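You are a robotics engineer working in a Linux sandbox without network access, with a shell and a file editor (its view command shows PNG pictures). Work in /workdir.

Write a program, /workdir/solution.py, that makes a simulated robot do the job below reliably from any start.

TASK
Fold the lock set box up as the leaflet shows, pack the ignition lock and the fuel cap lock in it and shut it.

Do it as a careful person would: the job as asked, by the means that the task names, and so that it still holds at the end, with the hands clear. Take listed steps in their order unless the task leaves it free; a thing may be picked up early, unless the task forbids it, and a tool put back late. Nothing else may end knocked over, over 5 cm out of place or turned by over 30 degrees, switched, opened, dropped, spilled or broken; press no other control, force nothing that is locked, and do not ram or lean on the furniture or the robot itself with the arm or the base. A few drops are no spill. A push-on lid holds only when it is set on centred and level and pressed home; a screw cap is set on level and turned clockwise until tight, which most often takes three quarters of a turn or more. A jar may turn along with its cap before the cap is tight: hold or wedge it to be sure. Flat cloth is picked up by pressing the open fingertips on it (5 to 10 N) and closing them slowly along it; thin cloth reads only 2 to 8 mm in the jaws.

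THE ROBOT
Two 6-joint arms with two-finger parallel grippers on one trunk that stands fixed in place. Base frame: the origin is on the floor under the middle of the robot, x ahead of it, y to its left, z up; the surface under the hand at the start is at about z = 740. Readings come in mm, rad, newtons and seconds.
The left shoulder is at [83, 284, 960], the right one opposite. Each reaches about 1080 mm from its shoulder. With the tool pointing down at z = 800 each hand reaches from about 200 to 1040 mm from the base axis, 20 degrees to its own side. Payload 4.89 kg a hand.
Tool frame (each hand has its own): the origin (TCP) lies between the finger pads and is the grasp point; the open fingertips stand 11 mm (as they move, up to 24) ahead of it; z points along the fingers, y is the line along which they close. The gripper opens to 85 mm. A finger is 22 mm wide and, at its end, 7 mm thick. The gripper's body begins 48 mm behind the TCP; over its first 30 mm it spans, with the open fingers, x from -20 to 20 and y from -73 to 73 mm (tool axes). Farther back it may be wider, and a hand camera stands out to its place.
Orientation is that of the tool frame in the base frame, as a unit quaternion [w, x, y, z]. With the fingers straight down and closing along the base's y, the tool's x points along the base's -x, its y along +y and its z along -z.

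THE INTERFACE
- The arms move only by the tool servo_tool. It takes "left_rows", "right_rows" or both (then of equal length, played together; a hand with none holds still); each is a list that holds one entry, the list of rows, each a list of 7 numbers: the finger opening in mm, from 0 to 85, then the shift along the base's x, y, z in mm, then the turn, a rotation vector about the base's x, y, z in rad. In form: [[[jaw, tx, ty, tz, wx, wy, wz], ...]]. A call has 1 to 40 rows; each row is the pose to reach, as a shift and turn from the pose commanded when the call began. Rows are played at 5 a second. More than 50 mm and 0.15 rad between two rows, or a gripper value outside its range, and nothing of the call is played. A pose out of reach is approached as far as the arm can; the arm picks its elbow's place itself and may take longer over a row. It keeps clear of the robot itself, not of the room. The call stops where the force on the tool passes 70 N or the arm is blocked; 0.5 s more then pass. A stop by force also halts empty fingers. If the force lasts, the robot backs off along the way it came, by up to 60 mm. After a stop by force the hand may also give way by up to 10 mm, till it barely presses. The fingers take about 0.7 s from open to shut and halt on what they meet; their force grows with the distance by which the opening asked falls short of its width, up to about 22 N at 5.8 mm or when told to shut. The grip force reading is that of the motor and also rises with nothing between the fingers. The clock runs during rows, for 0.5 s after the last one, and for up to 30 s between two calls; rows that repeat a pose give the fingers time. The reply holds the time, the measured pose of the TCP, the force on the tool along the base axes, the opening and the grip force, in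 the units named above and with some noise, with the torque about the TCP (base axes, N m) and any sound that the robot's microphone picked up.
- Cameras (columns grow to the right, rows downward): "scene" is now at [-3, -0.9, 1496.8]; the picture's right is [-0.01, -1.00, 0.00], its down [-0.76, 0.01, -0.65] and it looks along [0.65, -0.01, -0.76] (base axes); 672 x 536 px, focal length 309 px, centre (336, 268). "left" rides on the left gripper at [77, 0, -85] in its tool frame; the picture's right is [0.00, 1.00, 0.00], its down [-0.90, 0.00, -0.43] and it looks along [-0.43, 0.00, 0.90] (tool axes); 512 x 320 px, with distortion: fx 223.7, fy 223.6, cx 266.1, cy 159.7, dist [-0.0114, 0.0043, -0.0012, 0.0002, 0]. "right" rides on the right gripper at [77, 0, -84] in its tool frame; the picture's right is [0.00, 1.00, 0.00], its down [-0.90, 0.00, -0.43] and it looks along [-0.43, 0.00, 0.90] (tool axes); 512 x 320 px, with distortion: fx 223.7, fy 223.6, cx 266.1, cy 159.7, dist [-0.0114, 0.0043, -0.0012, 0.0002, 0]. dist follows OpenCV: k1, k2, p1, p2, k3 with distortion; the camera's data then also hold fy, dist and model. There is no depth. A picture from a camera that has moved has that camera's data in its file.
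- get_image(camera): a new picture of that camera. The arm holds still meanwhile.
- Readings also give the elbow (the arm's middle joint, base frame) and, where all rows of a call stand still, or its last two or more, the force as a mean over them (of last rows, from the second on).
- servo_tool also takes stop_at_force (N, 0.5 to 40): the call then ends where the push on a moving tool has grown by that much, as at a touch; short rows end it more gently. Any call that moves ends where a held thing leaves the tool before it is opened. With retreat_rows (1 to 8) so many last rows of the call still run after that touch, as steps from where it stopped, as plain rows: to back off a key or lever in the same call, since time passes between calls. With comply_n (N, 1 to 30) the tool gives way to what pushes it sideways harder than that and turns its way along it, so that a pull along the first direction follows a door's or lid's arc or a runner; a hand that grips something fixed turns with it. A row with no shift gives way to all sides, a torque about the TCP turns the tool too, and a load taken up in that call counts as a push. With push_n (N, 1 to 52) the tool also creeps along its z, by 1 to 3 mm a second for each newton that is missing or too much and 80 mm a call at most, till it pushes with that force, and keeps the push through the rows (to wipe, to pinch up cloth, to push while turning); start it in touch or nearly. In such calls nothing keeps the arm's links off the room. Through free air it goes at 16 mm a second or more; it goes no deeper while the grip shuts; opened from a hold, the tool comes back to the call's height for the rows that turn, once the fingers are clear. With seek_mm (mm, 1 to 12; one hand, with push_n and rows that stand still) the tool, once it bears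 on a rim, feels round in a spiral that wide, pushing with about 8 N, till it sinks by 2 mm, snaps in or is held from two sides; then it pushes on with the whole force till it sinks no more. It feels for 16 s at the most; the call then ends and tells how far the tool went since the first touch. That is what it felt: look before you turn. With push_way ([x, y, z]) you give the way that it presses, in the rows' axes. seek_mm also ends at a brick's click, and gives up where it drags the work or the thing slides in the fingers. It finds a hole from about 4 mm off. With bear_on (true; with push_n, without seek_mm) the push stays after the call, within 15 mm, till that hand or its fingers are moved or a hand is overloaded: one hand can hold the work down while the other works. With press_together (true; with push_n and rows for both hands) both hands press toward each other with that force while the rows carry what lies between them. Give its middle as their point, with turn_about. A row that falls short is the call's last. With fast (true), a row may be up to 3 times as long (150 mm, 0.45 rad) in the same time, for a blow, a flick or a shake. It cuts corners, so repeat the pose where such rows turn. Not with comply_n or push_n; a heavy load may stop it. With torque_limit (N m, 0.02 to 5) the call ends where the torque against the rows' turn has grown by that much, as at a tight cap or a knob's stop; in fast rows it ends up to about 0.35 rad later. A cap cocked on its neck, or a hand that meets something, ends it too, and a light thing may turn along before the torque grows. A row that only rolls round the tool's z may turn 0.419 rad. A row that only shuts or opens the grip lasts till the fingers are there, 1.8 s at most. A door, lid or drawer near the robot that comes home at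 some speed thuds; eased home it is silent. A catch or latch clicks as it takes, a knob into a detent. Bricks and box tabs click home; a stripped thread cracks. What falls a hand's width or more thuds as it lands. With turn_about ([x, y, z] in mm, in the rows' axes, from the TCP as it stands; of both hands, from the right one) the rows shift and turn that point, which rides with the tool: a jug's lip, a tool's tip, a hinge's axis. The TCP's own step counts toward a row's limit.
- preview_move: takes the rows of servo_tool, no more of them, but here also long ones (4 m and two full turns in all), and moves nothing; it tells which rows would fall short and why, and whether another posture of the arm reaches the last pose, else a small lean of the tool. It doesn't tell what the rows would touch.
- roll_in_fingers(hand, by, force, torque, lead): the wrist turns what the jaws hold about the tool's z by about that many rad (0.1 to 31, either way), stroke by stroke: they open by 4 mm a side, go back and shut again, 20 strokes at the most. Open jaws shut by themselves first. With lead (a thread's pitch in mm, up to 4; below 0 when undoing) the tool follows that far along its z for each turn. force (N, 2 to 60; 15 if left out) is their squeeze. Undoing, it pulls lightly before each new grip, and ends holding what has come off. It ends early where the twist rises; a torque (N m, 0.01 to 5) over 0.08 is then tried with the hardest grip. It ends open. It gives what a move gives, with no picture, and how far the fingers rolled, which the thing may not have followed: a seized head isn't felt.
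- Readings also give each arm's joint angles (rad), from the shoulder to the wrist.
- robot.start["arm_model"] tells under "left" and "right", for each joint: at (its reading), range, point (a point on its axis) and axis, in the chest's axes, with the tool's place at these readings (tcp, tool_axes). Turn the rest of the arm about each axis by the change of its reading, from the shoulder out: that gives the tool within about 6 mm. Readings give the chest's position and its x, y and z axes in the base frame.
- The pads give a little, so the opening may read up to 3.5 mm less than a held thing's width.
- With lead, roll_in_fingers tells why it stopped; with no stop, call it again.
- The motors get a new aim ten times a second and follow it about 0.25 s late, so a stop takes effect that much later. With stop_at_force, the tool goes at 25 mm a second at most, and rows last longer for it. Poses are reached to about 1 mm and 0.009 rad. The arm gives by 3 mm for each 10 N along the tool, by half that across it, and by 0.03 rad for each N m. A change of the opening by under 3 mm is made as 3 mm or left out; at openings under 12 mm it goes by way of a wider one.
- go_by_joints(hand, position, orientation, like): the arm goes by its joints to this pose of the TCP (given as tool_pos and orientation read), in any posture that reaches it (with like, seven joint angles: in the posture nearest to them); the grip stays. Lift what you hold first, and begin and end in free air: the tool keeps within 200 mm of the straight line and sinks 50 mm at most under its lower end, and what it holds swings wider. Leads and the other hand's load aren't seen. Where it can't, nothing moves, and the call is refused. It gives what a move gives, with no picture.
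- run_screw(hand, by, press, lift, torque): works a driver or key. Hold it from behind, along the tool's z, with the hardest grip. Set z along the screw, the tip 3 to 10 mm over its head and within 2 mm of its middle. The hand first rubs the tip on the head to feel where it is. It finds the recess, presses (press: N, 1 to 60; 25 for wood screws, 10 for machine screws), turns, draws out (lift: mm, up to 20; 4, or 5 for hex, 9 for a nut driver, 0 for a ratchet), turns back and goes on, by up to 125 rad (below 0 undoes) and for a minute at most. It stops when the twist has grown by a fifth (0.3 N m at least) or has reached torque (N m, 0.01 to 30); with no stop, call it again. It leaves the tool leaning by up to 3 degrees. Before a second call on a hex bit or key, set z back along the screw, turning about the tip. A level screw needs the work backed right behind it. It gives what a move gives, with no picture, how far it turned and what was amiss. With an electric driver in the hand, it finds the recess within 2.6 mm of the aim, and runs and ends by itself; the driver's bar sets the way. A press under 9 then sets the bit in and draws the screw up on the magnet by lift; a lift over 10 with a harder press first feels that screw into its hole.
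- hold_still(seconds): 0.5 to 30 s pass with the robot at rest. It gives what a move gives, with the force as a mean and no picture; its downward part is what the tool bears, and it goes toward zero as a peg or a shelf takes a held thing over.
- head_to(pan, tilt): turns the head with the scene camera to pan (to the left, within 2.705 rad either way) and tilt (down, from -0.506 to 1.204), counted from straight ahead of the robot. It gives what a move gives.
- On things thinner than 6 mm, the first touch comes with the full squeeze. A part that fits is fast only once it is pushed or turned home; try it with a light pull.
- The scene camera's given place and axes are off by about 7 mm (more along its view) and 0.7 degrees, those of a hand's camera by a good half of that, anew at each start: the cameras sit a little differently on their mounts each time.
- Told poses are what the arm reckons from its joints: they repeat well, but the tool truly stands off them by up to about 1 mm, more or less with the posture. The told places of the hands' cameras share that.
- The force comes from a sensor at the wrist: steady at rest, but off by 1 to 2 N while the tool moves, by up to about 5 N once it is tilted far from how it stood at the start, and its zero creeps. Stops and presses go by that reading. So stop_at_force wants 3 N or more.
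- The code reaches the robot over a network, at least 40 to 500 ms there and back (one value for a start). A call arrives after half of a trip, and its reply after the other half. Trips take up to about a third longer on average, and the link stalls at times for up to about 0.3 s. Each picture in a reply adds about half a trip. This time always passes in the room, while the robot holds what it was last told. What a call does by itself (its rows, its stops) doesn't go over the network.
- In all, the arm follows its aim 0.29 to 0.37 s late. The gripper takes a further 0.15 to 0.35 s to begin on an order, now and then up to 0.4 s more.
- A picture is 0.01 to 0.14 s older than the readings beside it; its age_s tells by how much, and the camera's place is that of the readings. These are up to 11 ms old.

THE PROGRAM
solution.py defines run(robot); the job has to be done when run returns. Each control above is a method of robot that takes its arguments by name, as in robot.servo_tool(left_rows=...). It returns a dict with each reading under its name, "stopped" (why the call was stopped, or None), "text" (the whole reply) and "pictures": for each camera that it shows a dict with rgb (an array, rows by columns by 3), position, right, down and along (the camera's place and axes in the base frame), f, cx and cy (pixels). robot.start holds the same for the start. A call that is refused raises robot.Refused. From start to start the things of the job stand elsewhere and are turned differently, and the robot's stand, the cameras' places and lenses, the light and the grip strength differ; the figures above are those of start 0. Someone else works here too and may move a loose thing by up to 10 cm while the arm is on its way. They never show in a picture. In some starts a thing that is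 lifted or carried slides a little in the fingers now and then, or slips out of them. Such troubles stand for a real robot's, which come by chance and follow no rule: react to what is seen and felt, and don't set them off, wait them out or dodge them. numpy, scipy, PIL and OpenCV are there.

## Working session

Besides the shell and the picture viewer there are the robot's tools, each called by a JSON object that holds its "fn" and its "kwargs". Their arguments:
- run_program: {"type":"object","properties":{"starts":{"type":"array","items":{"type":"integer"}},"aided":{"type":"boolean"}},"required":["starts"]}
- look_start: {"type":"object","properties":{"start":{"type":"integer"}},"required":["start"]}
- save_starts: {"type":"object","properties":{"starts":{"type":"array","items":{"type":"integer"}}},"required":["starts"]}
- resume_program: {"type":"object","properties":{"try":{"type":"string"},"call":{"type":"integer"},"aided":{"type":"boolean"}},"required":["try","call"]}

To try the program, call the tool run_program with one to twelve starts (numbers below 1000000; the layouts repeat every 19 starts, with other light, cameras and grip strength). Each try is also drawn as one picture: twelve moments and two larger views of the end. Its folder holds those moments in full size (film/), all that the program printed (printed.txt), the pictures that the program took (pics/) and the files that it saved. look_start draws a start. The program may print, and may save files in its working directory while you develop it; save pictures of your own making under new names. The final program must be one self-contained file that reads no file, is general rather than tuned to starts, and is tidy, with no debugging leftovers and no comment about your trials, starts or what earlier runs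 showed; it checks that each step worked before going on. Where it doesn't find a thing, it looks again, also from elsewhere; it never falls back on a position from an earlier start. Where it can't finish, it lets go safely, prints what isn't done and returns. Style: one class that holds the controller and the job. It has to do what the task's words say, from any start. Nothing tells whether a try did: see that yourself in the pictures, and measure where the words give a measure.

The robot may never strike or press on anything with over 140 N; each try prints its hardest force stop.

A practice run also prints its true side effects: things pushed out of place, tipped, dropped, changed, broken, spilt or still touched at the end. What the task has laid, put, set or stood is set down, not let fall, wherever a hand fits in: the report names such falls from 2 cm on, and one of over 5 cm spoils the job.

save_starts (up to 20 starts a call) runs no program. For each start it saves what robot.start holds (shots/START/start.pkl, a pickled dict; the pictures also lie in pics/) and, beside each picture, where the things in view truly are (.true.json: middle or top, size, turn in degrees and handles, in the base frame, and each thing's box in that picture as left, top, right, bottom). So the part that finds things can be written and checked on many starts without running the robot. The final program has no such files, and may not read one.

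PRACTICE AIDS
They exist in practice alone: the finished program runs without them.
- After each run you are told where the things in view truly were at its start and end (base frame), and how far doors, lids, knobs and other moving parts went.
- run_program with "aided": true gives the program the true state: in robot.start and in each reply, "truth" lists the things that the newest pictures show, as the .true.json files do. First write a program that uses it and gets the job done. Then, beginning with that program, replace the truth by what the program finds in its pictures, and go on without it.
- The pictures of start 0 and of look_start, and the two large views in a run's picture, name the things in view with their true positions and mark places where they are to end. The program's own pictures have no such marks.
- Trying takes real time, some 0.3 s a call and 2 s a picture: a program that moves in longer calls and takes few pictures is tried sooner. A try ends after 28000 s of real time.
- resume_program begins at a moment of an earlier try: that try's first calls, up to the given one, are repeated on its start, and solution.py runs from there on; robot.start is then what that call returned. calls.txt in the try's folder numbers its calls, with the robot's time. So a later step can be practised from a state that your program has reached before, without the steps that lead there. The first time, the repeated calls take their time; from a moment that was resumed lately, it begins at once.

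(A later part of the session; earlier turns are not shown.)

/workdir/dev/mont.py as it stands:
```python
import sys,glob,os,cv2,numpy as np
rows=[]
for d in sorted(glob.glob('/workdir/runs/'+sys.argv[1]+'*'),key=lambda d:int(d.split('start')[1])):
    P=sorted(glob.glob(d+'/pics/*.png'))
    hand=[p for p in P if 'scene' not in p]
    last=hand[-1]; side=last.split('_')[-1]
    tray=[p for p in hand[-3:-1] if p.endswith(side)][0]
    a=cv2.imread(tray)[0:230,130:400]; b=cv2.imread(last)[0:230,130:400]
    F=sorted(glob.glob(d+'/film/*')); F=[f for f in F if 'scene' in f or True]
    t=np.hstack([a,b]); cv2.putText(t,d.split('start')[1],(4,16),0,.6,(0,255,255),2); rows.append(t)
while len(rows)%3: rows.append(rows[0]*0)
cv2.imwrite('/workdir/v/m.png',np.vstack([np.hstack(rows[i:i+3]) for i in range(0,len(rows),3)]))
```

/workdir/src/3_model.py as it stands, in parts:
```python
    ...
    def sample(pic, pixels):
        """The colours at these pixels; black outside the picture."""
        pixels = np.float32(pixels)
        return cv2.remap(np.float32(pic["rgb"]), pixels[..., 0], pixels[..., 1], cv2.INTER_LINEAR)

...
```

```bash
cd /workdir && ./mk final && awk 'length>120' solution.py; python3 -m pyflakes solution.py 2>/dev/null; diff dev/final_v4.py solution.py; cp solution.py dev/final_v5.py
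```

```text
1319 solution.py
25a26
> TABLE_COLOUR = np.array([104.0, 122.0, 105.0])
26a28
> CARD_TINT = np.array([1.62, 1.37, 1.0])
123a126
>         self.gains = {}
143a147
>         pic["rgb"] = self.true_colours(pic)
374a379,393
>     def true_colours(self, pic):
>         """The picture without its camera's exposure and colour cast, which the first sight of the table tells.
> 
>         No pixel is left quite black, for black stands for what lies outside the picture."""
>         raw = pic["rgb"]
>         if pic["name"] not in self.gains:
>             top = self.top_view(pic, MAP[100:200:2, 110:410:2])[0]
>             table = top[(top.argmax(-1) == 1) & (top[..., 1] > 40) & (top[..., 1] < 250)]
>             if len(table) > 300:
>                 self.gains[pic["name"]] = TABLE_COLOUR / np.median(table, axis=0)
>         rgb = np.maximum(raw, 1) * self.gains.get(pic["name"], 1.0)
>         # Bright card burns out in red and then in green. Its blue tells how bright it is, and that it is not white.
>         burnt = (raw > 250) & (raw[..., :1] > 250) & (raw[..., 2:] < 250) & (rgb[..., 2:] < 190)
>         return np.float32(np.where(burnt, np.maximum(rgb, rgb[..., 2:] * CARD_TINT), rgb))
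> 
587c606
<         self.calibrated = agreement > 0.7
---
>         self.calibrated = agreement > 0.6
984c1003,1005
<         mask = self.foreign(top, box) | ~clear
---
>         mask = ndimage.binary_opening(self.foreign(top, box) | ~clear, iterations=2)
>         # Chrome that mirrors the card leaves gaps in a lock.
>         mask |= box & ndimage.binary_closing(mask & clear, iterations=3)
988c1009
<         labels = ndimage.label(ndimage.binary_opening(mask, iterations=2) | ~clear)[0]
---
>         labels = ndimage.label(mask | ~clear)[0]
```

{"fn": "run_program", "kwargs": {"starts": [828010,225836]}}

```text
start 828010: the program ran to its end; ended at 694 s after 271 calls; force stops 0; side effects: none; picture: runs/058_start828010/film.png
truly, at the start (base frame, mm): lock set box middle [712.0, -3.0, 741.0], turned -124.0 degrees; ignition lock middle [821.0, -410.0, 757.0], turned 44.0 degrees; lock set box inside top [713.0, -4.0, 743.0], turned -124.0 degrees; fuel cap lock middle [859.0, 348.0, 756.0], turned -99.0 degrees; lock set box left front ear middle [697.0, 145.0, 741.0], turned to -0.0 degrees (shut 90.0, open 0.0); lock set box right side middle [648.0, -100.0, 741.0], turned to 0.0 degrees (shut 90.0, open 0.0); lock set box left side middle [776.0, 93.0, 741.0], turned to 0.0 degrees (shut 90.0, open 0.0); lock set box inner wall middle [589.0, 78.0, 741.0], turned to 0.0 degrees (shut 90.0, open 0.0); lock set box wall top middle [611.0, 63.0, 741.0], turned to -0.0 degrees (shut 90.0, open 0.0); lock set box right front ear middle [569.0, -47.0, 741.0], turned to -0.0 degrees (shut 90.0, open 0.0); lock set box front wall middle [634.0, 48.0, 741.0], turned to -0.0 degrees (shut 90.0, open 0.0); lock set box right back ear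 middle [725.0, -151.0, 741.0], turned to 0.0 degrees (shut 90.0, open 0.0); lock set box right lid wing middle [807.0, -193.0, 741.0], turned to 0.0 degrees (shut 90.0, open 0.0); lock set box left back ear middle [853.0, 42.0, 741.0], turned to 0.0 degrees (shut 90.0, open 0.0); lock set box back wall middle [790.0, -55.0, 741.0], turned to -0.0 degrees (shut 90.0, open 0.0)
truly, at the end (base frame, mm): lock set box middle [708.0, 65.0, 741.0], turned -180.0 degrees
truly, parts that move: lock set box left front ear turns from 90 (shut) to 0 (open) degrees: -0 at the start, -13.5 to 145.7 on the way, 89.6 at the end; lock set box right side turns from 90 (shut) to 0 (open) degrees: 0 at the start, -0.2 to 142.2 on the way, 89.9 at the end; lock set box left side turns from 90 (shut) to 0 (open) degrees: 0 at the start, -0.1 to 141 on the way, 89.3 at the end; lock set box inner wall turns from 90 (shut) to 0 (open) degrees: 0 at the start, -0.3 to 123.4 on the way, 93.7 at the end; lock set box wall top turns from 90 (shut) to 0 (open) degrees: -0 at the start, -0 to 85.8 on the way, 85.4 at the end; lock set box right front ear turns from 90 (shut) to 0 (open) degrees: -0 at the start, -17.2 to 145.7 on the way, 89.6 at the end; lock set box front wall turns from 90 (shut) to 0 (open) degrees: -0 at the start, -0 to 90.6 on the way, 89.4 at the end; lock set box right back ear turns from 90 (shut) to 0 (open) degrees: 0 at the start, -17.2 to 146.5 on the way, 89.6 at the end
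The box is folded, both locks are in it and its lid is shut.

start 225836: the program ran to its end; ended at 663 s after 287 calls; force stops 0; side effects: none; picture: runs/058_start225836/film.png
truly, at the start (base frame, mm): lock set box middle [700.0, -41.0, 741.0], turned 20.0 degrees; ignition lock middle [820.0, -387.0, 757.0], turned -136.0 degrees; lock set box inside top [699.0, -40.0, 743.0], turned 20.0 degrees; fuel cap lock middle [705.0, 270.0, 756.0], turned 114.0 degrees; lock set box left front ear middle [623.0, -169.0, 741.0], turned to -0.0 degrees (shut 90.0, open 0.0); lock set box lid flap middle [612.0, 208.0, 741.0], turned to 0.0 degrees (shut 90.0, open 0.0); lock set box left lid wing middle [539.0, 97.0, 741.0], turned to 0.0 degrees (shut 90.0, open 0.0); lock set box inner wall middle [749.0, -180.0, 741.0], turned to 0.0 degrees (shut 90.0, open 0.0); lock set box wall top middle [740.0, -155.0, 741.0], turned to -0.0 degrees (shut 90.0, open 0.0); lock set box left side middle [591.0, -80.0, 741.0], turned to 0.0 degrees (shut 90.0, open 0.0); lock set box front wall middle [731.0, -129.0, 741.0], turned to -0.0 degrees (shut 90.0, open 0.0); lock set box lid middle [639.0, 130.0, 741.0], turned to -0.0 degrees (shut 90.0, open 0.0); lock set box left back ear middle [560.0, 8.0, 741.0], turned to 0.0 degrees (shut 90.0, open 0.0); lock set box back wall middle [669.0, 47.0, 741.0], turned to -0.0 degrees (shut 90.0, open 0.0); lock set box right lid wing middle [737.0, 167.0, 741.0], turned to 0.0 degrees (shut 90.0, open 0.0); lock set box right front ear middle [840.0, -92.0, 741.0], turned to -0.0 degrees (shut 90.0, open 0.0)
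truly, at the end (base frame, mm): lock set box middle [664.0, -70.0, 741.0], turned 0.0 degrees; ignition lock middle [633.0, -64.0, 760.0], turned -131.0 degrees; lock set box inside top [664.0, -68.0, 743.0], turned 0.0 degrees; fuel cap lock middle [710.0, -67.0, 759.0], turned 114.0 degrees
truly, parts that move: lock set box left front ear turns from 90 (shut) to 0 (open) degrees: -0 at the start, -16.3 to 145.1 on the way, 89.6 at the end; lock set box lid flap turns from 90 (shut) to 0 (open) degrees: 0 at the start, 0 to 107.4 on the way, 86.5 at the end; lock set box left lid wing turns from 90 (shut) to 0 (open) degrees: 0 at the start, 0 to 158.3 on the way, 94.1 at the end; lock set box inner wall turns from 90 (shut) to 0 (open) degrees: 0 at the start, -0.2 to 124.3 on the way, 90.5 at the end; lock set box wall top turns from 90 (shut) to 0 (open) degrees: -0 at the start, -0 to 90.4 on the way, 88.6 at the end; lock set box left side turns from 90 (shut) to 0 (open) degrees: 0 at the start, 0 to 141.9 on the way, 89.6 at the end; lock set box front wall turns from 90 (shut) to 0 (open) degrees: -0 at the start, -0 to 90.6 on the way, 89.4 at the end; lock set box lid turns from 90 (shut) to 0 (open) degrees: -0 at the start, -0.1 to 93.2 on the way, 93.2 at the end
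The box is folded, both locks are in it and its lid is shut.
```

```bash
cd /workdir && python3 -c "
import random,glob
used={int(d.split('start')[1]) for d in glob.glob('runs/*start*')}
last={int(d.split('start')[1])%19 for d in glob.glob('runs/056*')}
random.seed(5959); miss=[l for l in range(19) if l not in last]; lay=miss+random.sample(sorted(last),12-len(miss))
o=[19*random.randrange(200,52000)+l for l in lay]; print(o,[n%19 for n in o],set(o)&used)"
```

```text
[412510, 307555, 177160, 780165, 891715, 784558, 492836, 828390, 983325, 700356, 95133, 494962] [1, 2, 4, 6, 7, 10, 14, 9, 18, 16, 0, 12] set()
```

{"fn": "run_program", "kwargs": {"starts": [412510,307555,177160,780165,891715,784558,492836,828390,983325,700356,95133,494962]}}

```text
start 412510: the program ran to its end; ended at 670 s after 300 calls; force stops 0; side effects: none; picture: runs/059_start412510/film.png
truly, at the start (base frame, mm): lock set box middle [601.0, -64.0, 741.0], turned -109.0 degrees; ignition lock middle [723.0, -364.0, 757.0], turned -163.0 degrees; lock set box inside top [603.0, -64.0, 743.0], turned -109.0 degrees; fuel cap lock middle [694.0, 106.0, 756.0], turned -8.0 degrees; lock set box left front ear middle [550.0, 77.0, 741.0], turned to -0.0 degrees (shut 90.0, open 0.0); lock set box left side middle [640.0, 46.0, 741.0], turned to 0.0 degrees (shut 90.0, open 0.0); lock set box right lid wing middle [740.0, -224.0, 741.0], turned to 0.0 degrees (shut 90.0, open 0.0); lock set box right back ear middle [650.0, -203.0, 741.0], turned to 0.0 degrees (shut 90.0, open 0.0); lock set box wall top middle [487.0, -24.0, 741.0], turned to -0.0 degrees (shut 90.0, open 0.0); lock set box inner wall middle [462.0, -15.0, 741.0], turned to -0.0 degrees (shut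 90.0, open 0.0); lock set box front wall middle [513.0, -33.0, 741.0], turned to -0.0 degrees (shut 90.0, open 0.0); lock set box left back ear middle [727.0, 15.0, 741.0], turned to 0.0 degrees (shut 90.0, open 0.0); lock set box right side middle [563.0, -173.0, 741.0], turned to 0.0 degrees (shut 90.0, open 0.0); lock set box lid middle [772.0, -124.0, 741.0], turned to -0.0 degrees (shut 90.0, open 0.0); lock set box lid flap middle [851.0, -152.0, 741.0], turned to 0.0 degrees (shut 90.0, open 0.0); lock set box back wall middle [689.0, -95.0, 741.0], turned to -0.0 degrees (shut 90.0, open 0.0)
truly, at the end (base frame, mm): 
truly, parts that move: lock set box left front ear turns from 90 (shut) to 0 (open) degrees: -0 at the start, -14.2 to 144.8 on the way, 89.6 at the end; lock set box left side turns from 90 (shut) to 0 (open) degrees: 0 at the start, -0.1 to 141.4 on the way, 89.4 at the end; lock set box right lid wing turns from 90 (shut) to 0 (open) degrees: 0 at the start, 0 to 159.3 on the way, 94.8 at the end; lock set box right back ear turns from 90 (shut) to 0 (open) degrees: 0 at the start, -19.5 to 146.1 on the way, 89.4 at the end; lock set box wall top turns from 90 (shut) to 0 (open) degrees: -0 at the start, -0 to 91.1 on the way, 89.4 at the end; lock set box inner wall turns from 90 (shut) to 0 (open) degrees: -0 at the start, -0.1 to 122.9 on the way, 89.7 at the end; lock set box front wall turns from 90 (shut) to 0 (open) degrees: -0 at the start, -0 to 90.7 on the way, 89.4 at the end; lock set box left back ear turns from 90 (shut) to 0 (open) degrees: 0 at the start, -14.2 to 142.6 on the way, 89.4 at the end
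The fuel cap lock has slipped out of the fingers and has to be picked up again.
The box is folded, both locks are in it and its lid is shut.

start 307555: the program ran to its end; ended at 873 s after 396 calls; force stops 0; side effects: none; picture: runs/059_start307555/film.png
truly, at the start (base frame, mm): lock set box middle [700.0, -41.0, 741.0], turned 20.0 degrees; ignition lock middle [820.0, -387.0, 757.0], turned -136.0 degrees; lock set box inside top [699.0, -40.0, 743.0], turned 20.0 degrees; fuel cap lock middle [705.0, 270.0, 756.0], turned 114.0 degrees; lock set box lid flap middle [612.0, 208.0, 741.0], turned to 0.0 degrees (shut 90.0, open 0.0); lock set box lid middle [639.0, 130.0, 741.0], turned to -0.0 degrees (shut 90.0, open 0.0); lock set box left lid wing middle [539.0, 97.0, 741.0], turned to 0.0 degrees (shut 90.0, open 0.0); lock set box back wall middle [669.0, 47.0, 741.0], turned to -0.0 degrees (shut 90.0, open 0.0); lock set box right lid wing middle [737.0, 167.0, 741.0], turned to 0.0 degrees (shut 90.0, open 0.0); lock set box left back ear middle [560.0, 8.0, 741.0], turned to 0.0 degrees (shut 90.0, open 0.0); lock set box right back ear middle [778.0, 85.0, 741.0], turned to 0.0 degrees (shut 90.0, open 0.0); lock set box left front ear middle [623.0, -169.0, 741.0], turned to -0.0 degrees (shut 90.0, open 0.0); lock set box left side middle [591.0, -80.0, 741.0], turned to 0.0 degrees (shut 90.0, open 0.0); lock set box right side middle [809.0, -3.0, 741.0], turned to 0.0 degrees (shut 90.0, open 0.0); lock set box front wall middle [731.0, -129.0, 741.0], turned to -0.0 degrees (shut 90.0, open 0.0); lock set box wall top middle [740.0, -155.0, 741.0], turned to -0.0 degrees (shut 90.0, open 0.0)
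truly, at the end (base frame, mm): lock set box middle [663.0, -70.0, 741.0], turned 0.0 degrees; ignition lock middle [631.0, -64.0, 760.0], turned -130.0 degrees; lock set box inside top [663.0, -69.0, 743.0], turned 0.0 degrees; fuel cap lock middle [710.0, -67.0, 759.0], turned 114.0 degrees
truly, parts that move: lock set box lid flap turns from 90 (shut) to 0 (open) degrees: 0 at the start, 0 to 110.2 on the way, 87.1 at the end; lock set box lid turns from 90 (shut) to 0 (open) degrees: -0 at the start, -0.2 to 92.9 on the way, 92.9 at the end; lock set box left lid wing turns from 90 (shut) to 0 (open) degrees: 0 at the start, 0 to 158.9 on the way, 94.8 at the end; lock set box back wall turns from 90 (shut) to 0 (open) degrees: -0 at the start, -1 to 90.5 on the way, 88.9 at the end; lock set box right lid wing turns from 90 (shut) to 0 (open) degrees: 0 at the start, 0 to 157.7 on the way, 94.1 at the end; lock set box left back ear turns from 90 (shut) to 0 (open) degrees: 0 at the start, -16.7 to 146.6 on the way, 89.5 at the end; lock set box right back ear turns from 90 (shut) to 0 (open) degrees: 0 at the start, -13.7 to 141.8 on the way, 89.5 at the end; lock set box left front ear turns from 90 (shut) to 0 (open) degrees: -0 at the start, -16.7 to 147.1 on the way, 89.6 at the end
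The box is folded, both locks are in it and its lid is shut.

start 177160: the program ran to its end; ended at 678 s after 279 calls; force stops 0; side effects: none; picture: runs/059_start177160/film.png
truly, at the start (base frame, mm): lock set box middle [634.0, 33.0, 741.0], turned -155.0 degrees; ignition lock middle [613.0, -323.0, 757.0], turned -116.0 degrees; lock set box inside top [634.0, 31.0, 743.0], turned -155.0 degrees; fuel cap lock middle [769.0, 421.0, 756.0], turned -151.0 degrees; lock set box right lid wing middle [617.0, -179.0, 741.0], turned to 0.0 degrees (shut 90.0, open 0.0); lock set box right back ear middle [568.0, -100.0, 741.0], turned to 0.0 degrees (shut 90.0, open 0.0); lock set box right side middle [529.0, -17.0, 741.0], turned to 0.0 degrees (shut 90.0, open 0.0); lock set box lid middle [711.0, -132.0, 741.0], turned to -0.0 degrees (shut 90.0, open 0.0); lock set box back wall middle [673.0, -52.0, 741.0], turned to -0.0 degrees (shut 90.0, open 0.0); lock set box lid flap middle [746.0, -207.0, 741.0], turned to 0.0 degrees (shut 90.0, open 0.0); lock set box left front ear middle [698.0, 168.0, 741.0], turned to -0.0 degrees (shut 90.0, open 0.0); lock set box inner wall middle [571.0, 166.0, 741.0], turned to 0.0 degrees (shut 90.0, open 0.0); lock set box right front ear middle [489.0, 69.0, 741.0], turned to -0.0 degrees (shut 90.0, open 0.0); lock set box wall top middle [582.0, 142.0, 741.0], turned to -0.0 degrees (shut 90.0, open 0.0); lock set box front wall middle [594.0, 117.0, 741.0], turned to -0.0 degrees (shut 90.0, open 0.0); lock set box left lid wing middle [807.0, -90.0, 741.0], turned to 0.0 degrees (shut 90.0, open 0.0)
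truly, at the end (base frame, mm): 
truly, parts that move: lock set box right lid wing turns from 90 (shut) to 0 (open) degrees: 0 at the start, 0 to 158.7 on the way, 94.7 at the end; lock set box right back ear turns from 90 (shut) to 0 (open) degrees: 0 at the start, -17.4 to 144.7 on the way, 89.5 at the end; lock set box right side turns from 90 (shut) to 0 (open) degrees: 0 at the start, 0 to 142.3 on the way, 89.5 at the end; lock set box lid turns from 90 (shut) to 0 (open) degrees: -0 at the start, -0.2 to 92.6 on the way, 92.6 at the end; lock set box back wall turns from 90 (shut) to 0 (open) degrees: -0 at the start, -1.1 to 90.5 on the way, 89.3 at the end; lock set box lid flap turns from 90 (shut) to 0 (open) degrees: 0 at the start, 0 to 112.6 on the way, 87.5 at the end; lock set box left front ear turns from 90 (shut) to 0 (open) degrees: -0 at the start, -13 to 146 on the way, 89.6 at the end; lock set box inner wall turns from 90 (shut) to 0 (open) degrees: 0 at the start, -0.2 to 123.2 on the way, 88.8 at the end
The box is folded, both locks are in it and its lid is shut.

start 780165: the program ran to its end; ended at 710 s after 298 calls; force stops 0; side effects: none; picture: runs/059_start780165/film.png
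truly, at the start (base frame, mm): lock set box middle [723.0, 126.0, 741.0], turned 171.0 degrees; ignition lock middle [542.0, -135.0, 757.0], turned 62.0 degrees; lock set box inside top [723.0, 125.0, 743.0], turned 171.0 degrees; fuel cap lock middle [822.0, 399.0, 756.0], turned 33.0 degrees; lock set box right lid wing middle [591.0, -39.0, 741.0], turned to 0.0 degrees (shut 90.0, open 0.0); lock set box lid flap middle [682.0, -135.0, 741.0], turned to 0.0 degrees (shut 90.0, open 0.0); lock set box lid middle [695.0, -53.0, 741.0], turned to -0.0 degrees (shut 90.0, open 0.0); lock set box right back ear middle [595.0, 53.0, 741.0], turned to 0.0 degrees (shut 90.0, open 0.0); lock set box inner wall middle [746.0, 272.0, 741.0], turned to 0.0 degrees (shut 90.0, open 0.0); lock set box right front ear middle [624.0, 238.0, 741.0], turned to -0.0 degrees (shut 90.0, open 0.0); lock set box back wall middle [709.0, 34.0, 741.0], turned to -0.0 degrees (shut 90.0, open 0.0); lock set box wall top middle [742.0, 246.0, 741.0], turned to -0.0 degrees (shut 90.0, open 0.0); lock set box front wall middle [738.0, 219.0, 741.0], turned to -0.0 degrees (shut 90.0, open 0.0); lock set box left lid wing middle [798.0, -72.0, 741.0], turned to 0.0 degrees (shut 90.0, open 0.0); lock set box right side middle [609.0, 144.0, 741.0], turned to 0.0 degrees (shut 90.0, open 0.0); lock set box left back ear middle [823.0, 17.0, 741.0], turned to 0.0 degrees (shut 90.0, open 0.0)
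truly, at the end (base frame, mm): 
truly, parts that move: lock set box right lid wing turns from 90 (shut) to 0 (open) degrees: 0 at the start, 0 to 159.3 on the way, 95.1 at the end; lock set box lid flap turns from 90 (shut) to 0 (open) degrees: 0 at the start, 0 to 107 on the way, 87 at the end; lock set box lid turns from 90 (shut) to 0 (open) degrees: -0 at the start, -0.2 to 92.9 on the way, 92.9 at the end; lock set box right back ear turns from 90 (shut) to 0 (open) degrees: 0 at the start, -17.9 to 145.6 on the way, 89.5 at the end; lock set box inner wall turns from 90 (shut) to 0 (open) degrees: 0 at the start, -0.1 to 124.8 on the way, 89 at the end; lock set box right front ear turns from 90 (shut) to 0 (open) degrees: -0 at the start, -17.9 to 148.9 on the way, 89.6 at the end; lock set box back wall turns from 90 (shut) to 0 (open) degrees: -0 at the start, -1.2 to 90.5 on the way, 88.4 at the end; lock set box wall top turns from 90 (shut) to 0 (open) degrees: -0 at the start, -0 to 91.8 on the way, 90.1 at the end
The box is folded, both locks are in it and its lid is shut.

start 891715: the program ran to its end; ended at 676 s after 275 calls; force stops 0; side effects: none; picture: runs/059_start891715/film.png
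truly, at the start (base frame, mm): lock set box middle [797.0, 0.0, 741.0], turned -20.0 degrees; ignition lock middle [836.0, -291.0, 757.0], turned -60.0 degrees; lock set box inside top [798.0, 1.0, 743.0], turned -20.0 degrees; fuel cap lock middle [777.0, 355.0, 756.0], turned -130.0 degrees; lock set box inner wall middle [746.0, -139.0, 741.0], turned to -0.0 degrees (shut 90.0, open 0.0); lock set box left lid wing middle [763.0, 209.0, 741.0], turned to 0.0 degrees (shut 90.0, open 0.0); lock set box wall top middle [756.0, -114.0, 741.0], turned to -0.0 degrees (shut 90.0, open 0.0); lock set box left front ear middle [656.0, -49.0, 741.0], turned to -0.0 degrees (shut 90.0, open 0.0); lock set box front wall middle [765.0, -88.0, 741.0], turned to -0.0 degrees (shut 90.0, open 0.0); lock set box left back ear middle [721.0, 127.0, 741.0], turned to 0.0 degrees (shut 90.0, open 0.0); lock set box lid flap middle [889.0, 248.0, 741.0], turned to 0.0 degrees (shut 90.0, open 0.0); lock set box lid middle [860.0, 170.0, 741.0], turned to -0.0 degrees (shut 90.0, open 0.0); lock set box right front ear middle [873.0, -130.0, 741.0], turned to -0.0 degrees (shut 90.0, open 0.0); lock set box left side middle [689.0, 40.0, 741.0], turned to 0.0 degrees (shut 90.0, open 0.0); lock set box back wall middle [830.0, 87.0, 741.0], turned to -0.0 degrees (shut 90.0, open 0.0)
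truly, at the end (base frame, mm): lock set box middle [713.0, -47.0, 741.0], turned 0.0 degrees; ignition lock middle [682.0, -46.0, 760.0], turned 48.0 degrees; lock set box inside top [713.0, -45.0, 743.0], turned 0.0 degrees; fuel cap lock middle [759.0, -45.0, 759.0], turned -130.0 degrees
truly, parts that move: lock set box inner wall turns from 90 (shut) to 0 (open) degrees: -0 at the start, -0.1 to 122.5 on the way, 87.7 at the end; lock set box left lid wing turns from 90 (shut) to 0 (open) degrees: 0 at the start, 0 to 160.1 on the way, 95.5 at the end; lock set box wall top turns from 90 (shut) to 0 (open) degrees: -0 at the start, -0 to 93.2 on the way, 91.5 at the end; lock set box left front ear turns from 90 (shut) to 0 (open) degrees: -0 at the start, -17.6 to 144.3 on the way, 89.6 at the end; lock set box front wall turns from 90 (shut) to 0 (open) degrees: -0 at the start, -0 to 90.7 on the way, 89.4 at the end; lock set box left back ear turns from 90 (shut) to 0 (open) degrees: 0 at the start, -17.5 to 146.4 on the way, 89.5 at the end; lock set box lid flap turns from 90 (shut) to 0 (open) degrees: 0 at the start, 0 to 108.2 on the way, 87.3 at the end; lock set box lid turns from 90 (shut) to 0 (open) degrees: -0 at the start, -0.1 to 92.7 on the way, 92.7 at the end
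The box is folded, both locks are in it and its lid is shut.

start 784558: the program ran to its end; ended at 740 s after 341 calls; force stops 0; side effects: none; picture: runs/059_start784558/film.png
truly, at the start (base frame, mm): lock set box middle [705.0, -118.0, 741.0], turned 148.0 degrees; ignition lock middle [736.0, -415.0, 757.0], turned -36.0 degrees; lock set box inside top [704.0, -119.0, 743.0], turned 148.0 degrees; fuel cap lock middle [779.0, 209.0, 756.0], turned 71.0 degrees; lock set box right front ear middle [656.0, 24.0, 741.0], turned to -0.0 degrees (shut 90.0, open 0.0); lock set box right side middle [606.0, -57.0, 741.0], turned to 0.0 degrees (shut 90.0, open 0.0); lock set box lid flap middle [566.0, -343.0, 741.0], turned to 0.0 degrees (shut 90.0, open 0.0); lock set box left lid wing middle [698.0, -330.0, 741.0], turned to 0.0 degrees (shut 90.0, open 0.0); lock set box lid middle [610.0, -272.0, 741.0], turned to -0.0 degrees (shut 90.0, open 0.0); lock set box right back ear middle [558.0, -136.0, 741.0], turned to 0.0 degrees (shut 90.0, open 0.0); lock set box front wall middle [753.0, -38.0, 741.0], turned to -0.0 degrees (shut 90.0, open 0.0); lock set box wall top middle [768.0, -15.0, 741.0], turned to -0.0 degrees (shut 90.0, open 0.0); lock set box inner wall middle [782.0, 8.0, 741.0], turned to -0.0 degrees (shut 90.0, open 0.0); lock set box left back ear middle [754.0, -257.0, 741.0], turned to 0.0 degrees (shut 90.0, open 0.0); lock set box right lid wing middle [519.0, -220.0, 741.0], turned to 0.0 degrees (shut 90.0, open 0.0); lock set box back wall middle [656.0, -197.0, 741.0], turned to -0.0 degrees (shut 90.0, open 0.0)
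truly, at the end (base frame, mm): lock set box middle [714.0, 25.0, 741.0], turned 179.0 degrees
truly, parts that move: lock set box right front ear turns from 90 (shut) to 0 (open) degrees: -0 at the start, -17.4 to 144.8 on the way, 89.6 at the end; lock set box right side turns from 90 (shut) to 0 (open) degrees: 0 at the start, -0.1 to 142.3 on the way, 90 at the end; lock set box lid flap turns from 90 (shut) to 0 (open) degrees: 0 at the start, 0 to 110.3 on the way, 88.2 at the end; lock set box left lid wing turns from 90 (shut) to 0 (open) degrees: 0 at the start, 0 to 159.3 on the way, 95 at the end; lock set box lid turns from 90 (shut) to 0 (open) degrees: -0 at the start, -0.1 to 91.9 on the way, 91.9 at the end; lock set box right back ear turns from 90 (shut) to 0 (open) degrees: 0 at the start, -17.4 to 144.7 on the way, 89.6 at the end; lock set box front wall turns from 90 (shut) to 0 (open) degrees: -0 at the start, -0 to 90.6 on the way, 89.4 at the end; lock set box wall top turns from 90 (shut) to 0 (open) degrees: -0 at the start, -0 to 92.3 on the way, 90.6 at the end
The ignition lock has slipped out of the fingers and has to be picked up again.
The fuel cap lock has slipped out of the fingers and has to be picked up again.
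The box is folded, both locks are in it and its lid is shut.

start 492836: the program ran to its end; ended at 672 s after 312 calls; force stops 0; side effects: none; picture: runs/059_start492836/film.png
truly, at the start (base frame, mm): lock set box middle [763.0, 45.0, 741.0], turned 9.0 degrees; ignition lock middle [590.0, -308.0, 757.0], turned 62.0 degrees; lock set box inside top [762.0, 46.0, 743.0], turned 9.0 degrees; fuel cap lock middle [820.0, 360.0, 756.0], turned -113.0 degrees; lock set box left lid wing middle [631.0, 211.0, 741.0], turned to 0.0 degrees (shut 90.0, open 0.0); lock set box left front ear middle [663.0, -67.0, 741.0], turned to -0.0 degrees (shut 90.0, open 0.0); lock set box lid flap middle [722.0, 306.0, 741.0], turned to 0.0 degrees (shut 90.0, open 0.0); lock set box left back ear middle [634.0, 119.0, 741.0], turned to 0.0 degrees (shut 90.0, open 0.0); lock set box lid middle [735.0, 224.0, 741.0], turned to -0.0 degrees (shut 90.0, open 0.0); lock set box inner wall middle [785.0, -101.0, 741.0], turned to -0.0 degrees (shut 90.0, open 0.0); lock set box wall top middle [781.0, -75.0, 741.0], turned to -0.0 degrees (shut 90.0, open 0.0); lock set box front wall middle [777.0, -48.0, 741.0], turned to -0.0 degrees (shut 90.0, open 0.0); lock set box back wall middle [748.0, 137.0, 741.0], turned to -0.0 degrees (shut 90.0, open 0.0); lock set box left side middle [648.0, 27.0, 741.0], turned to 0.0 degrees (shut 90.0, open 0.0); lock set box right lid wing middle [838.0, 243.0, 741.0], turned to 0.0 degrees (shut 90.0, open 0.0)
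truly, at the end (base frame, mm): lock set box middle [662.0, -67.0, 741.0], turned 0.0 degrees; ignition lock middle [630.0, -64.0, 760.0], turned 49.0 degrees; lock set box inside top [662.0, -65.0, 743.0], turned 0.0 degrees; fuel cap lock middle [708.0, -65.0, 759.0], turned -114.0 degrees
truly, parts that move: lock set box left lid wing turns from 90 (shut) to 0 (open) degrees: 0 at the start, 0 to 161.6 on the way, 96.4 at the end; lock set box left front ear turns from 90 (shut) to 0 (open) degrees: -0 at the start, -14.8 to 146.7 on the way, 89.6 at the end; lock set box lid flap turns from 90 (shut) to 0 (open) degrees: 0 at the start, 0 to 108 on the way, 88.8 at the end; lock set box left back ear turns from 90 (shut) to 0 (open) degrees: 0 at the start, -14.8 to 146.2 on the way, 89.6 at the end; lock set box lid turns from 90 (shut) to 0 (open) degrees: -0 at the start, -0.1 to 91.4 on the way, 91.4 at the end; lock set box inner wall turns from 90 (shut) to 0 (open) degrees: -0 at the start, -0.1 to 123.2 on the way, 90.3 at the end; lock set box wall top turns from 90 (shut) to 0 (open) degrees: -0 at the start, -0 to 90.6 on the way, 88.8 at the end; lock set box front wall turns from 90 (shut) to 0 (open) degrees: -0 at the start, -0 to 90.7 on the way, 89.4 at the end
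The box is folded, both locks are in it and its lid is shut.

start 828390: the program ran to its end; ended at 667 s after 283 calls; force stops 0; side effects: none; picture: runs/059_start828390/film.png
truly, at the start (base frame, mm): lock set box middle [712.0, -3.0, 741.0], turned -124.0 degrees; ignition lock middle [821.0, -410.0, 757.0], turned 44.0 degrees; lock set box inside top [713.0, -4.0, 743.0], turned -124.0 degrees; fuel cap lock middle [859.0, 348.0, 756.0], turned -99.0 degrees; lock set box left front ear middle [697.0, 145.0, 741.0], turned to -0.0 degrees (shut 90.0, open 0.0); lock set box inner wall middle [589.0, 78.0, 741.0], turned to 0.0 degrees (shut 90.0, open 0.0); lock set box wall top middle [611.0, 63.0, 741.0], turned to -0.0 degrees (shut 90.0, open 0.0); lock set box right side middle [648.0, -100.0, 741.0], turned to 0.0 degrees (shut 90.0, open 0.0); lock set box front wall middle [634.0, 48.0, 741.0], turned to -0.0 degrees (shut 90.0, open 0.0); lock set box right back ear middle [725.0, -151.0, 741.0], turned to 0.0 degrees (shut 90.0, open 0.0); lock set box right front ear middle [569.0, -47.0, 741.0], turned to -0.0 degrees (shut 90.0, open 0.0); lock set box left side middle [776.0, 93.0, 741.0], turned to 0.0 degrees (shut 90.0, open 0.0); lock set box right lid wing middle [807.0, -193.0, 741.0], turned to 0.0 degrees (shut 90.0, open 0.0); lock set box left back ear middle [853.0, 42.0, 741.0], turned to 0.0 degrees (shut 90.0, open 0.0); lock set box back wall middle [790.0, -55.0, 741.0], turned to -0.0 degrees (shut 90.0, open 0.0)
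truly, at the end (base frame, mm): 
truly, parts that move: lock set box left front ear turns from 90 (shut) to 0 (open) degrees: -0 at the start, -14.4 to 143.9 on the way, 89.6 at the end; lock set box inner wall turns from 90 (shut) to 0 (open) degrees: 0 at the start, -0.3 to 121.9 on the way, 93.8 at the end; lock set box wall top turns from 90 (shut) to 0 (open) degrees: -0 at the start, -0 to 85.7 on the way, 85.4 at the end; lock set box right side turns from 90 (shut) to 0 (open) degrees: 0 at the start, -0.2 to 141 on the way, 90 at the end; lock set box front wall turns from 90 (shut) to 0 (open) degrees: -0 at the start, -0 to 90.5 on the way, 89.4 at the end; lock set box right back ear turns from 90 (shut) to 0 (open) degrees: 0 at the start, -13.5 to 146.6 on the way, 89.6 at the end; lock set box right front ear turns from 90 (shut) to 0 (open) degrees: -0 at the start, -13.5 to 144.8 on the way, 89.6 at the end; lock set box left side turns from 90 (shut) to 0 (open) degrees: 0 at the start, -0.2 to 141.4 on the way, 89.3 at the end
The box is folded, both locks are in it and its lid is shut.

start 983325: the program ran to its end; ended at 729 s after 287 calls; force stops 0; side effects: none; picture: runs/059_start983325/film.png
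truly, at the start (base frame, mm): lock set box middle [680.0, 32.0, 741.0], turned 157.0 degrees; ignition lock middle [635.0, -294.0, 757.0], turned -173.0 degrees; lock set box inside top [680.0, 30.0, 743.0], turned 157.0 degrees; fuel cap lock middle [589.0, 468.0, 756.0], turned -130.0 degrees; lock set box lid flap middle [575.0, -211.0, 741.0], turned to 0.0 degrees (shut 90.0, open 0.0); lock set box lid middle [608.0, -134.0, 741.0], turned to -0.0 degrees (shut 90.0, open 0.0); lock set box right front ear middle [612.0, 165.0, 741.0], turned to -0.0 degrees (shut 90.0, open 0.0); lock set box right lid wing middle [511.0, -95.0, 741.0], turned to 0.0 degrees (shut 90.0, open 0.0); lock set box left lid wing middle [704.0, -179.0, 741.0], turned to 0.0 degrees (shut 90.0, open 0.0); lock set box inner wall middle [739.0, 167.0, 741.0], turned to 0.0 degrees (shut 90.0, open 0.0); lock set box back wall middle [643.0, -54.0, 741.0], turned to -0.0 degrees (shut 90.0, open 0.0); lock set box wall top middle [728.0, 143.0, 741.0], turned to -0.0 degrees (shut 90.0, open 0.0); lock set box front wall middle [717.0, 118.0, 741.0], turned to -0.0 degrees (shut 90.0, open 0.0); lock set box right back ear middle [538.0, -7.0, 741.0], turned to 0.0 degrees (shut 90.0, open 0.0); lock set box right side middle [574.0, 78.0, 741.0], turned to 0.0 degrees (shut 90.0, open 0.0); lock set box left back ear middle [750.0, -99.0, 741.0], turned to 0.0 degrees (shut 90.0, open 0.0)
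truly, at the end (base frame, mm): 
truly, parts that move: lock set box lid flap turns from 90 (shut) to 0 (open) degrees: 0 at the start, 0 to 110 on the way, 88.6 at the end; lock set box lid turns from 90 (shut) to 0 (open) degrees: -0 at the start, -0.2 to 91.5 on the way, 91.5 at the end; lock set box right front ear turns from 90 (shut) to 0 (open) degrees: -0 at the start, -16.9 to 146.3 on the way, 89.6 at the end; lock set box right lid wing turns from 90 (shut) to 0 (open) degrees: 0 at the start, 0 to 159.2 on the way, 95 at the end; lock set box left lid wing turns from 90 (shut) to 0 (open) degrees: 0 at the start, 0 to 160.1 on the way, 95.6 at the end; lock set box inner wall turns from 90 (shut) to 0 (open) degrees: 0 at the start, -0.1 to 123 on the way, 90.5 at the end; lock set box back wall turns from 90 (shut) to 0 (open) degrees: -0 at the start, -1.1 to 90.5 on the way, 89.5 at the end; lock set box wall top turns from 90 (shut) to 0 (open) degrees: -0 at the start, -0 to 90.5 on the way, 88.7 at the end
The box is folded, both locks are in it and its lid is shut.

start 700356: the program ran to its end; ended at 659 s after 290 calls; force stops 0; side effects: none; picture: runs/059_start700356/film.png
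truly, at the start (base frame, mm): lock set box middle [583.0, 45.0, 741.0], turned -17.0 degrees; ignition lock middle [663.0, -308.0, 757.0], turned 78.0 degrees; lock set box inside top [584.0, 47.0, 743.0], turned -17.0 degrees; fuel cap lock middle [541.0, 347.0, 756.0], turned -167.0 degrees; lock set box lid flap middle [662.0, 298.0, 741.0], turned to 0.0 degrees (shut 90.0, open 0.0); lock set box lid middle [637.0, 218.0, 741.0], turned to -0.0 degrees (shut 90.0, open 0.0); lock set box left lid wing middle [538.0, 252.0, 741.0], turned to 0.0 degrees (shut 90.0, open 0.0); lock set box back wall middle [611.0, 134.0, 741.0], turned to -0.0 degrees (shut 90.0, open 0.0); lock set box right lid wing middle [738.0, 190.0, 741.0], turned to 0.0 degrees (shut 90.0, open 0.0); lock set box left back ear middle [501.0, 168.0, 741.0], turned to 0.0 degrees (shut 90.0, open 0.0); lock set box inner wall middle [539.0, -96.0, 741.0], turned to 0.0 degrees (shut 90.0, open 0.0); lock set box right back ear middle [721.0, 100.0, 741.0], turned to 0.0 degrees (shut 90.0, open 0.0); lock set box wall top middle [547.0, -70.0, 741.0], turned to -0.0 degrees (shut 90.0, open 0.0); lock set box front wall middle [556.0, -44.0, 741.0], turned to -0.0 degrees (shut 90.0, open 0.0); lock set box right front ear middle [665.0, -80.0, 741.0], turned to -0.0 degrees (shut 90.0, open 0.0); lock set box left side middle [473.0, 80.0, 741.0], turned to 0.0 degrees (shut 90.0, open 0.0)
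truly, at the end (base frame, mm): lock set box middle [560.0, -30.0, 741.0], turned 1.0 degrees; ignition lock middle [528.0, -26.0, 760.0], turned 50.0 degrees; lock set box inside top [560.0, -28.0, 743.0], turned 1.0 degrees; fuel cap lock middle [607.0, -28.0, 759.0], turned -158.0 degrees
truly, parts that move: lock set box lid flap turns from 90 (shut) to 0 (open) degrees: 0 at the start, 0 to 108.2 on the way, 85.5 at the end; lock set box lid turns from 90 (shut) to 0 (open) degrees: -0 at the start, -0.1 to 94.2 on the way, 94.2 at the end; lock set box left lid wing turns from 90 (shut) to 0 (open) degrees: 0 at the start, 0 to 158.8 on the way, 94.7 at the end; lock set box back wall turns from 90 (shut) to 0 (open) degrees: -0 at the start, -0.9 to 90.5 on the way, 87.5 at the end; lock set box right lid wing turns from 90 (shut) to 0 (open) degrees: 0 at the start, 0 to 159.6 on the way, 95.2 at the end; lock set box left back ear turns from 90 (shut) to 0 (open) degrees: 0 at the start, -14.7 to 148.2 on the way, 89.4 at the end; lock set box inner wall turns from 90 (shut) to 0 (open) degrees: 0 at the start, -0.1 to 122.1 on the way, 91.3 at the end; lock set box right back ear turns from 90 (shut) to 0 (open) degrees: 0 at the start, -17.8 to 142.9 on the way, 89.4 at the end
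The box is folded, both locks are in it and its lid is shut.

start 95133: the program ran to its end; ended at 658 s after 269 calls; force stops 0; side effects: none; picture: runs/059_start95133/film.png
truly, at the start (base frame, mm): lock set box middle [642.0, 36.0, 741.0], turned -38.0 degrees; ignition lock middle [626.0, -381.0, 757.0], turned 118.0 degrees; lock set box inside top [643.0, 37.0, 743.0], turned -38.0 degrees; fuel cap lock middle [712.0, 395.0, 756.0], turned 177.0 degrees; lock set box left lid wing middle [674.0, 245.0, 741.0], turned to 0.0 degrees (shut 90.0, open 0.0); lock set box lid flap middle [807.0, 243.0, 741.0], turned to 0.0 degrees (shut 90.0, open 0.0); lock set box right front ear middle [674.0, -110.0, 741.0], turned to -0.0 degrees (shut 90.0, open 0.0); lock set box left back ear middle [609.0, 180.0, 741.0], turned to 0.0 degrees (shut 90.0, open 0.0); lock set box lid middle [755.0, 178.0, 741.0], turned to -0.0 degrees (shut 90.0, open 0.0); lock set box inner wall middle [550.0, -80.0, 741.0], turned to 0.0 degrees (shut 90.0, open 0.0); lock set box wall top middle [567.0, -59.0, 741.0], turned to -0.0 degrees (shut 90.0, open 0.0); lock set box back wall middle [700.0, 109.0, 741.0], turned to -0.0 degrees (shut 90.0, open 0.0); lock set box front wall middle [584.0, -37.0, 741.0], turned to -0.0 degrees (shut 90.0, open 0.0); lock set box right side middle [733.0, -36.0, 741.0], turned to 0.0 degrees (shut 90.0, open 0.0); lock set box left side middle [551.0, 108.0, 741.0], turned to 0.0 degrees (shut 90.0, open 0.0); lock set box right lid wing middle [839.0, 115.0, 741.0], turned to 0.0 degrees (shut 90.0, open 0.0)
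truly, at the end (base frame, mm): lock set box middle [614.0, -68.0, 741.0], turned 0.0 degrees; ignition lock middle [584.0, -58.0, 760.0], turned -131.0 degrees; lock set box inside top [614.0, -66.0, 743.0], turned 0.0 degrees; fuel cap lock middle [660.0, -65.0, 759.0], turned 178.0 degrees
truly, parts that move: lock set box left lid wing turns from 90 (shut) to 0 (open) degrees: 0 at the start, 0 to 158.8 on the way, 94.7 at the end; lock set box lid flap turns from 90 (shut) to 0 (open) degrees: 0 at the start, 0 to 108.7 on the way, 86.6 at the end; lock set box right front ear turns from 90 (shut) to 0 (open) degrees: -0 at the start, -16.9 to 146.6 on the way, 89.6 at the end; lock set box left back ear turns from 90 (shut) to 0 (open) degrees: 0 at the start, -17.6 to 144.9 on the way, 89.5 at the end; lock set box lid turns from 90 (shut) to 0 (open) degrees: -0 at the start, -0.2 to 93.2 on the way, 93.2 at the end; lock set box inner wall turns from 90 (shut) to 0 (open) degrees: 0 at the start, 0 to 121.9 on the way, 93.7 at the end; lock set box wall top turns from 90 (shut) to 0 (open) degrees: -0 at the start, -0 to 85.8 on the way, 85.5 at the end; lock set box back wall turns from 90 (shut) to 0 (open) degrees: -0 at the start, -1.1 to 90.5 on the way, 88.1 at the end
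The box is folded, both locks are in it and its lid is shut.

start 494962: the program ran to its end; ended at 704 s after 285 calls; force stops 0; side effects: none; picture: runs/059_start494962/film.png
truly, at the start (base frame, mm): lock set box middle [650.0, -9.0, 741.0], turned -35.0 degrees; ignition lock middle [658.0, -343.0, 757.0], turned -42.0 degrees; lock set box inside top [651.0, -7.0, 743.0], turned -35.0 degrees; fuel cap lock middle [565.0, 228.0, 756.0], turned -18.0 degrees; lock set box left lid wing middle [669.0, 202.0, 741.0], turned to 0.0 degrees (shut 90.0, open 0.0); lock set box inner wall middle [566.0, -130.0, 741.0], turned to 0.0 degrees (shut 90.0, open 0.0); lock set box left back ear middle [608.0, 133.0, 741.0], turned to 0.0 degrees (shut 90.0, open 0.0); lock set box wall top middle [581.0, -108.0, 741.0], turned to -0.0 degrees (shut 90.0, open 0.0); lock set box front wall middle [597.0, -86.0, 741.0], turned to -0.0 degrees (shut 90.0, open 0.0); lock set box right front ear middle [691.0, -153.0, 741.0], turned to -0.0 degrees (shut 90.0, open 0.0); lock set box left front ear middle [501.0, -21.0, 741.0], turned to -0.0 degrees (shut 90.0, open 0.0); lock set box left side middle [555.0, 57.0, 741.0], turned to 0.0 degrees (shut 90.0, open 0.0); lock set box lid middle [753.0, 140.0, 741.0], turned to -0.0 degrees (shut 90.0, open 0.0); lock set box back wall middle [703.0, 68.0, 741.0], turned to -0.0 degrees (shut 90.0, open 0.0); lock set box lid flap middle [801.0, 209.0, 741.0], turned to 0.0 degrees (shut 90.0, open 0.0); lock set box right side middle [745.0, -75.0, 741.0], turned to 0.0 degrees (shut 90.0, open 0.0)
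truly, at the end (base frame, mm): lock set box middle [610.0, -48.0, 741.0], turned -1.0 degrees; ignition lock middle [579.0, -42.0, 760.0], turned 49.0 degrees; lock set box inside top [610.0, -46.0, 743.0], turned -1.0 degrees; fuel cap lock middle [656.0, -46.0, 759.0], turned -18.0 degrees
truly, parts that move: lock set box left lid wing turns from 90 (shut) to 0 (open) degrees: 0 at the start, 0 to 159.2 on the way, 94.9 at the end; lock set box inner wall turns from 90 (shut) to 0 (open) degrees: 0 at the start, -0.2 to 122.2 on the way, 87.1 at the end; lock set box left back ear turns from 90 (shut) to 0 (open) degrees: 0 at the start, -14.5 to 146.4 on the way, 89.5 at the end; lock set box wall top turns from 90 (shut) to 0 (open) degrees: -0 at the start, -0 to 93.7 on the way, 92.1 at the end; lock set box front wall turns from 90 (shut) to 0 (open) degrees: -0 at the start, -0 to 90.6 on the way, 89.4 at the end; lock set box right front ear turns from 90 (shut) to 0 (open) degrees: -0 at the start, -17.1 to 145.5 on the way, 89.6 at the end; lock set box left front ear turns from 90 (shut) to 0 (open) degrees: -0 at the start, -14.5 to 146.1 on the way, 89.6 at the end; lock set box left side turns from 90 (shut) to 0 (open) degrees: 0 at the start, 0 to 141.5 on the way, 90.2 at the end
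The box is folded, both locks are in it and its lid is shut.
```

```bash
cd /workdir && python3 dev/mont.py 059; for d in runs/059*; do echo $d $(grep -c click $d/calls.txt) $(ls $d/pics/*scene.png | wc -l); done; head -3 runs/059_start307555/calls.txt; grep -n "get_image\|head_to" runs/059_start307555/calls.txt | cut -c1-70 | awk '{printf "%s | ", $0} END {print ""}' | cut -c1-5000
```

```text
runs/059_start177160 0 5
runs/059_start307555 0 15
runs/059_start412510 0 7
runs/059_start492836 0 7
runs/059_start494962 0 6
runs/059_start700356 0 6
runs/059_start780165 0 7
runs/059_start784558 0 9
runs/059_start828390 0 6
runs/059_start891715 0 5
runs/059_start95133 0 5
runs/059_start983325 0 6
1 2.6 s servo_tool
2 3.9 s head_to
3 4.1 s get_image
2:2 3.9 s head_to | 3:3 4.1 s get_image | 5:5 9.3 s get_image | 6:6 9.7 s get_image | 17:17 38.1 s get_image | 19:19 42.0 s get_image | 22:22 48.1 s head_to | 23:23 48.3 s get_image | 25:25 53.5 s get_image | 26:26 53.8 s get_image | 29:29 59.9 s get_image | 31:31 63.8 s get_image | 34:34 69.2 s head_to | 35:35 69.4 s get_image | 37:37 74.6 s get_image | 38:38 74.9 s get_image | 41:41 81.0 s get_image | 43:43 84.8 s get_image | 46:46 90.2 s head_to | 47:47 90.4 s get_image | 49:49 95.4 s get_image | 50:50 95.7 s get_image | 53:53 101.8 s get_image | 55:55 105.7 s get_image | 58:58 111.8 s head_to | 59:59 112.0 s get_image | 61:61 116.9 s get_image | 62:62 117.2 s get_image | 65:65 123.3 s get_image | 67:67 127.1 s get_image | 70:70 133.3 s head_to | 71:71 133.5 s get_image | 73:73 138.3 s get_image | 74:74 138.6 s get_image | 77:77 144.7 s get_image | 79:79 148.5 s get_image | 82:82 154.0 s head_to | 83:83 154.2 s get_image | 85:85 159.0 s get_image | 86:86 159.3 s get_image | 89:89 165.3 s get_image | 91:91 169.1 s get_image | 94:94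 175.2 s head_to | 95:95 175.4 s get_image | 97:97 180.3 s get_image | 98:98 180.6 s get_image | 101:101 186.6 s get_image | 103:103 190.4 s get_image | 106:106 196.4 s head_to | 107:107 196.6 s get_image | 109:109 201.6 s get_image | 110:110 201.9 s get_image | 113:113 208.0 s get_image | 115:115 211.8 s get_image | 126:126 232.2 s head_to | 127:127 232.4 s get_image | 129:129 237.3 s get_image | 130:130 237.6 s get_image | 132:132 241.9 s get_image | 133:133 242.2 s get_image | 140:140 258.6 s head_to | 141:141 258.8 s get_image | 143:143 263.4 s get_image | 144:144 263.7 s get_image | 148:148 274.9 s get_image | 150:150 279.0 s get_image | 152:152 283.1 s get_image | 156:156 294.5 s get_image | 158:158 298.6 s get_image | 160:160 302.8 s get_image | 163:163 310.5 s get_image | 164:164 310.8 s get_image | 188:188 385.1 s get_image | 189:189 385.5 s get_image | 205:205 427.8 s get_image | 206:206 428.1 s get_image | 209:209 434.0 s get_image | 225:225 478.8 s get_image | 226:226 479.1 s get_image | 268:268 578.3 s get_image | 269:269 578.6 s get_image | 306:306 685.3 s get_image | 307:307 685.6 s get_image | 309:309 687.7 s get_image | 310:310 688.0 s get_image | 312:312 692.5 s head_to | 313:313 692.7 s get_image | 316:316 698.0 s get_image | 318:318 701.4 s get_image | 329:329 725.9 s get_image | 330:330 726.2 s get_image | 332:332 730.9 s head_to | 333:333 731.1 s get_image | 336:336 736.4 s get_image | 338:338 738.8 s get_image | 341:341 744.7 s get_image | 342:342 745.0 s get_image | 344:344 749.5 s head_to | 345:345 749.6 s get_image | 348:348 755.0 s get_image | 350:350 757.4 s get_image | 361:361 782.9 s get_image | 362:362 783.2 s get_image | 395:395 869.2 s get_image | 
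```

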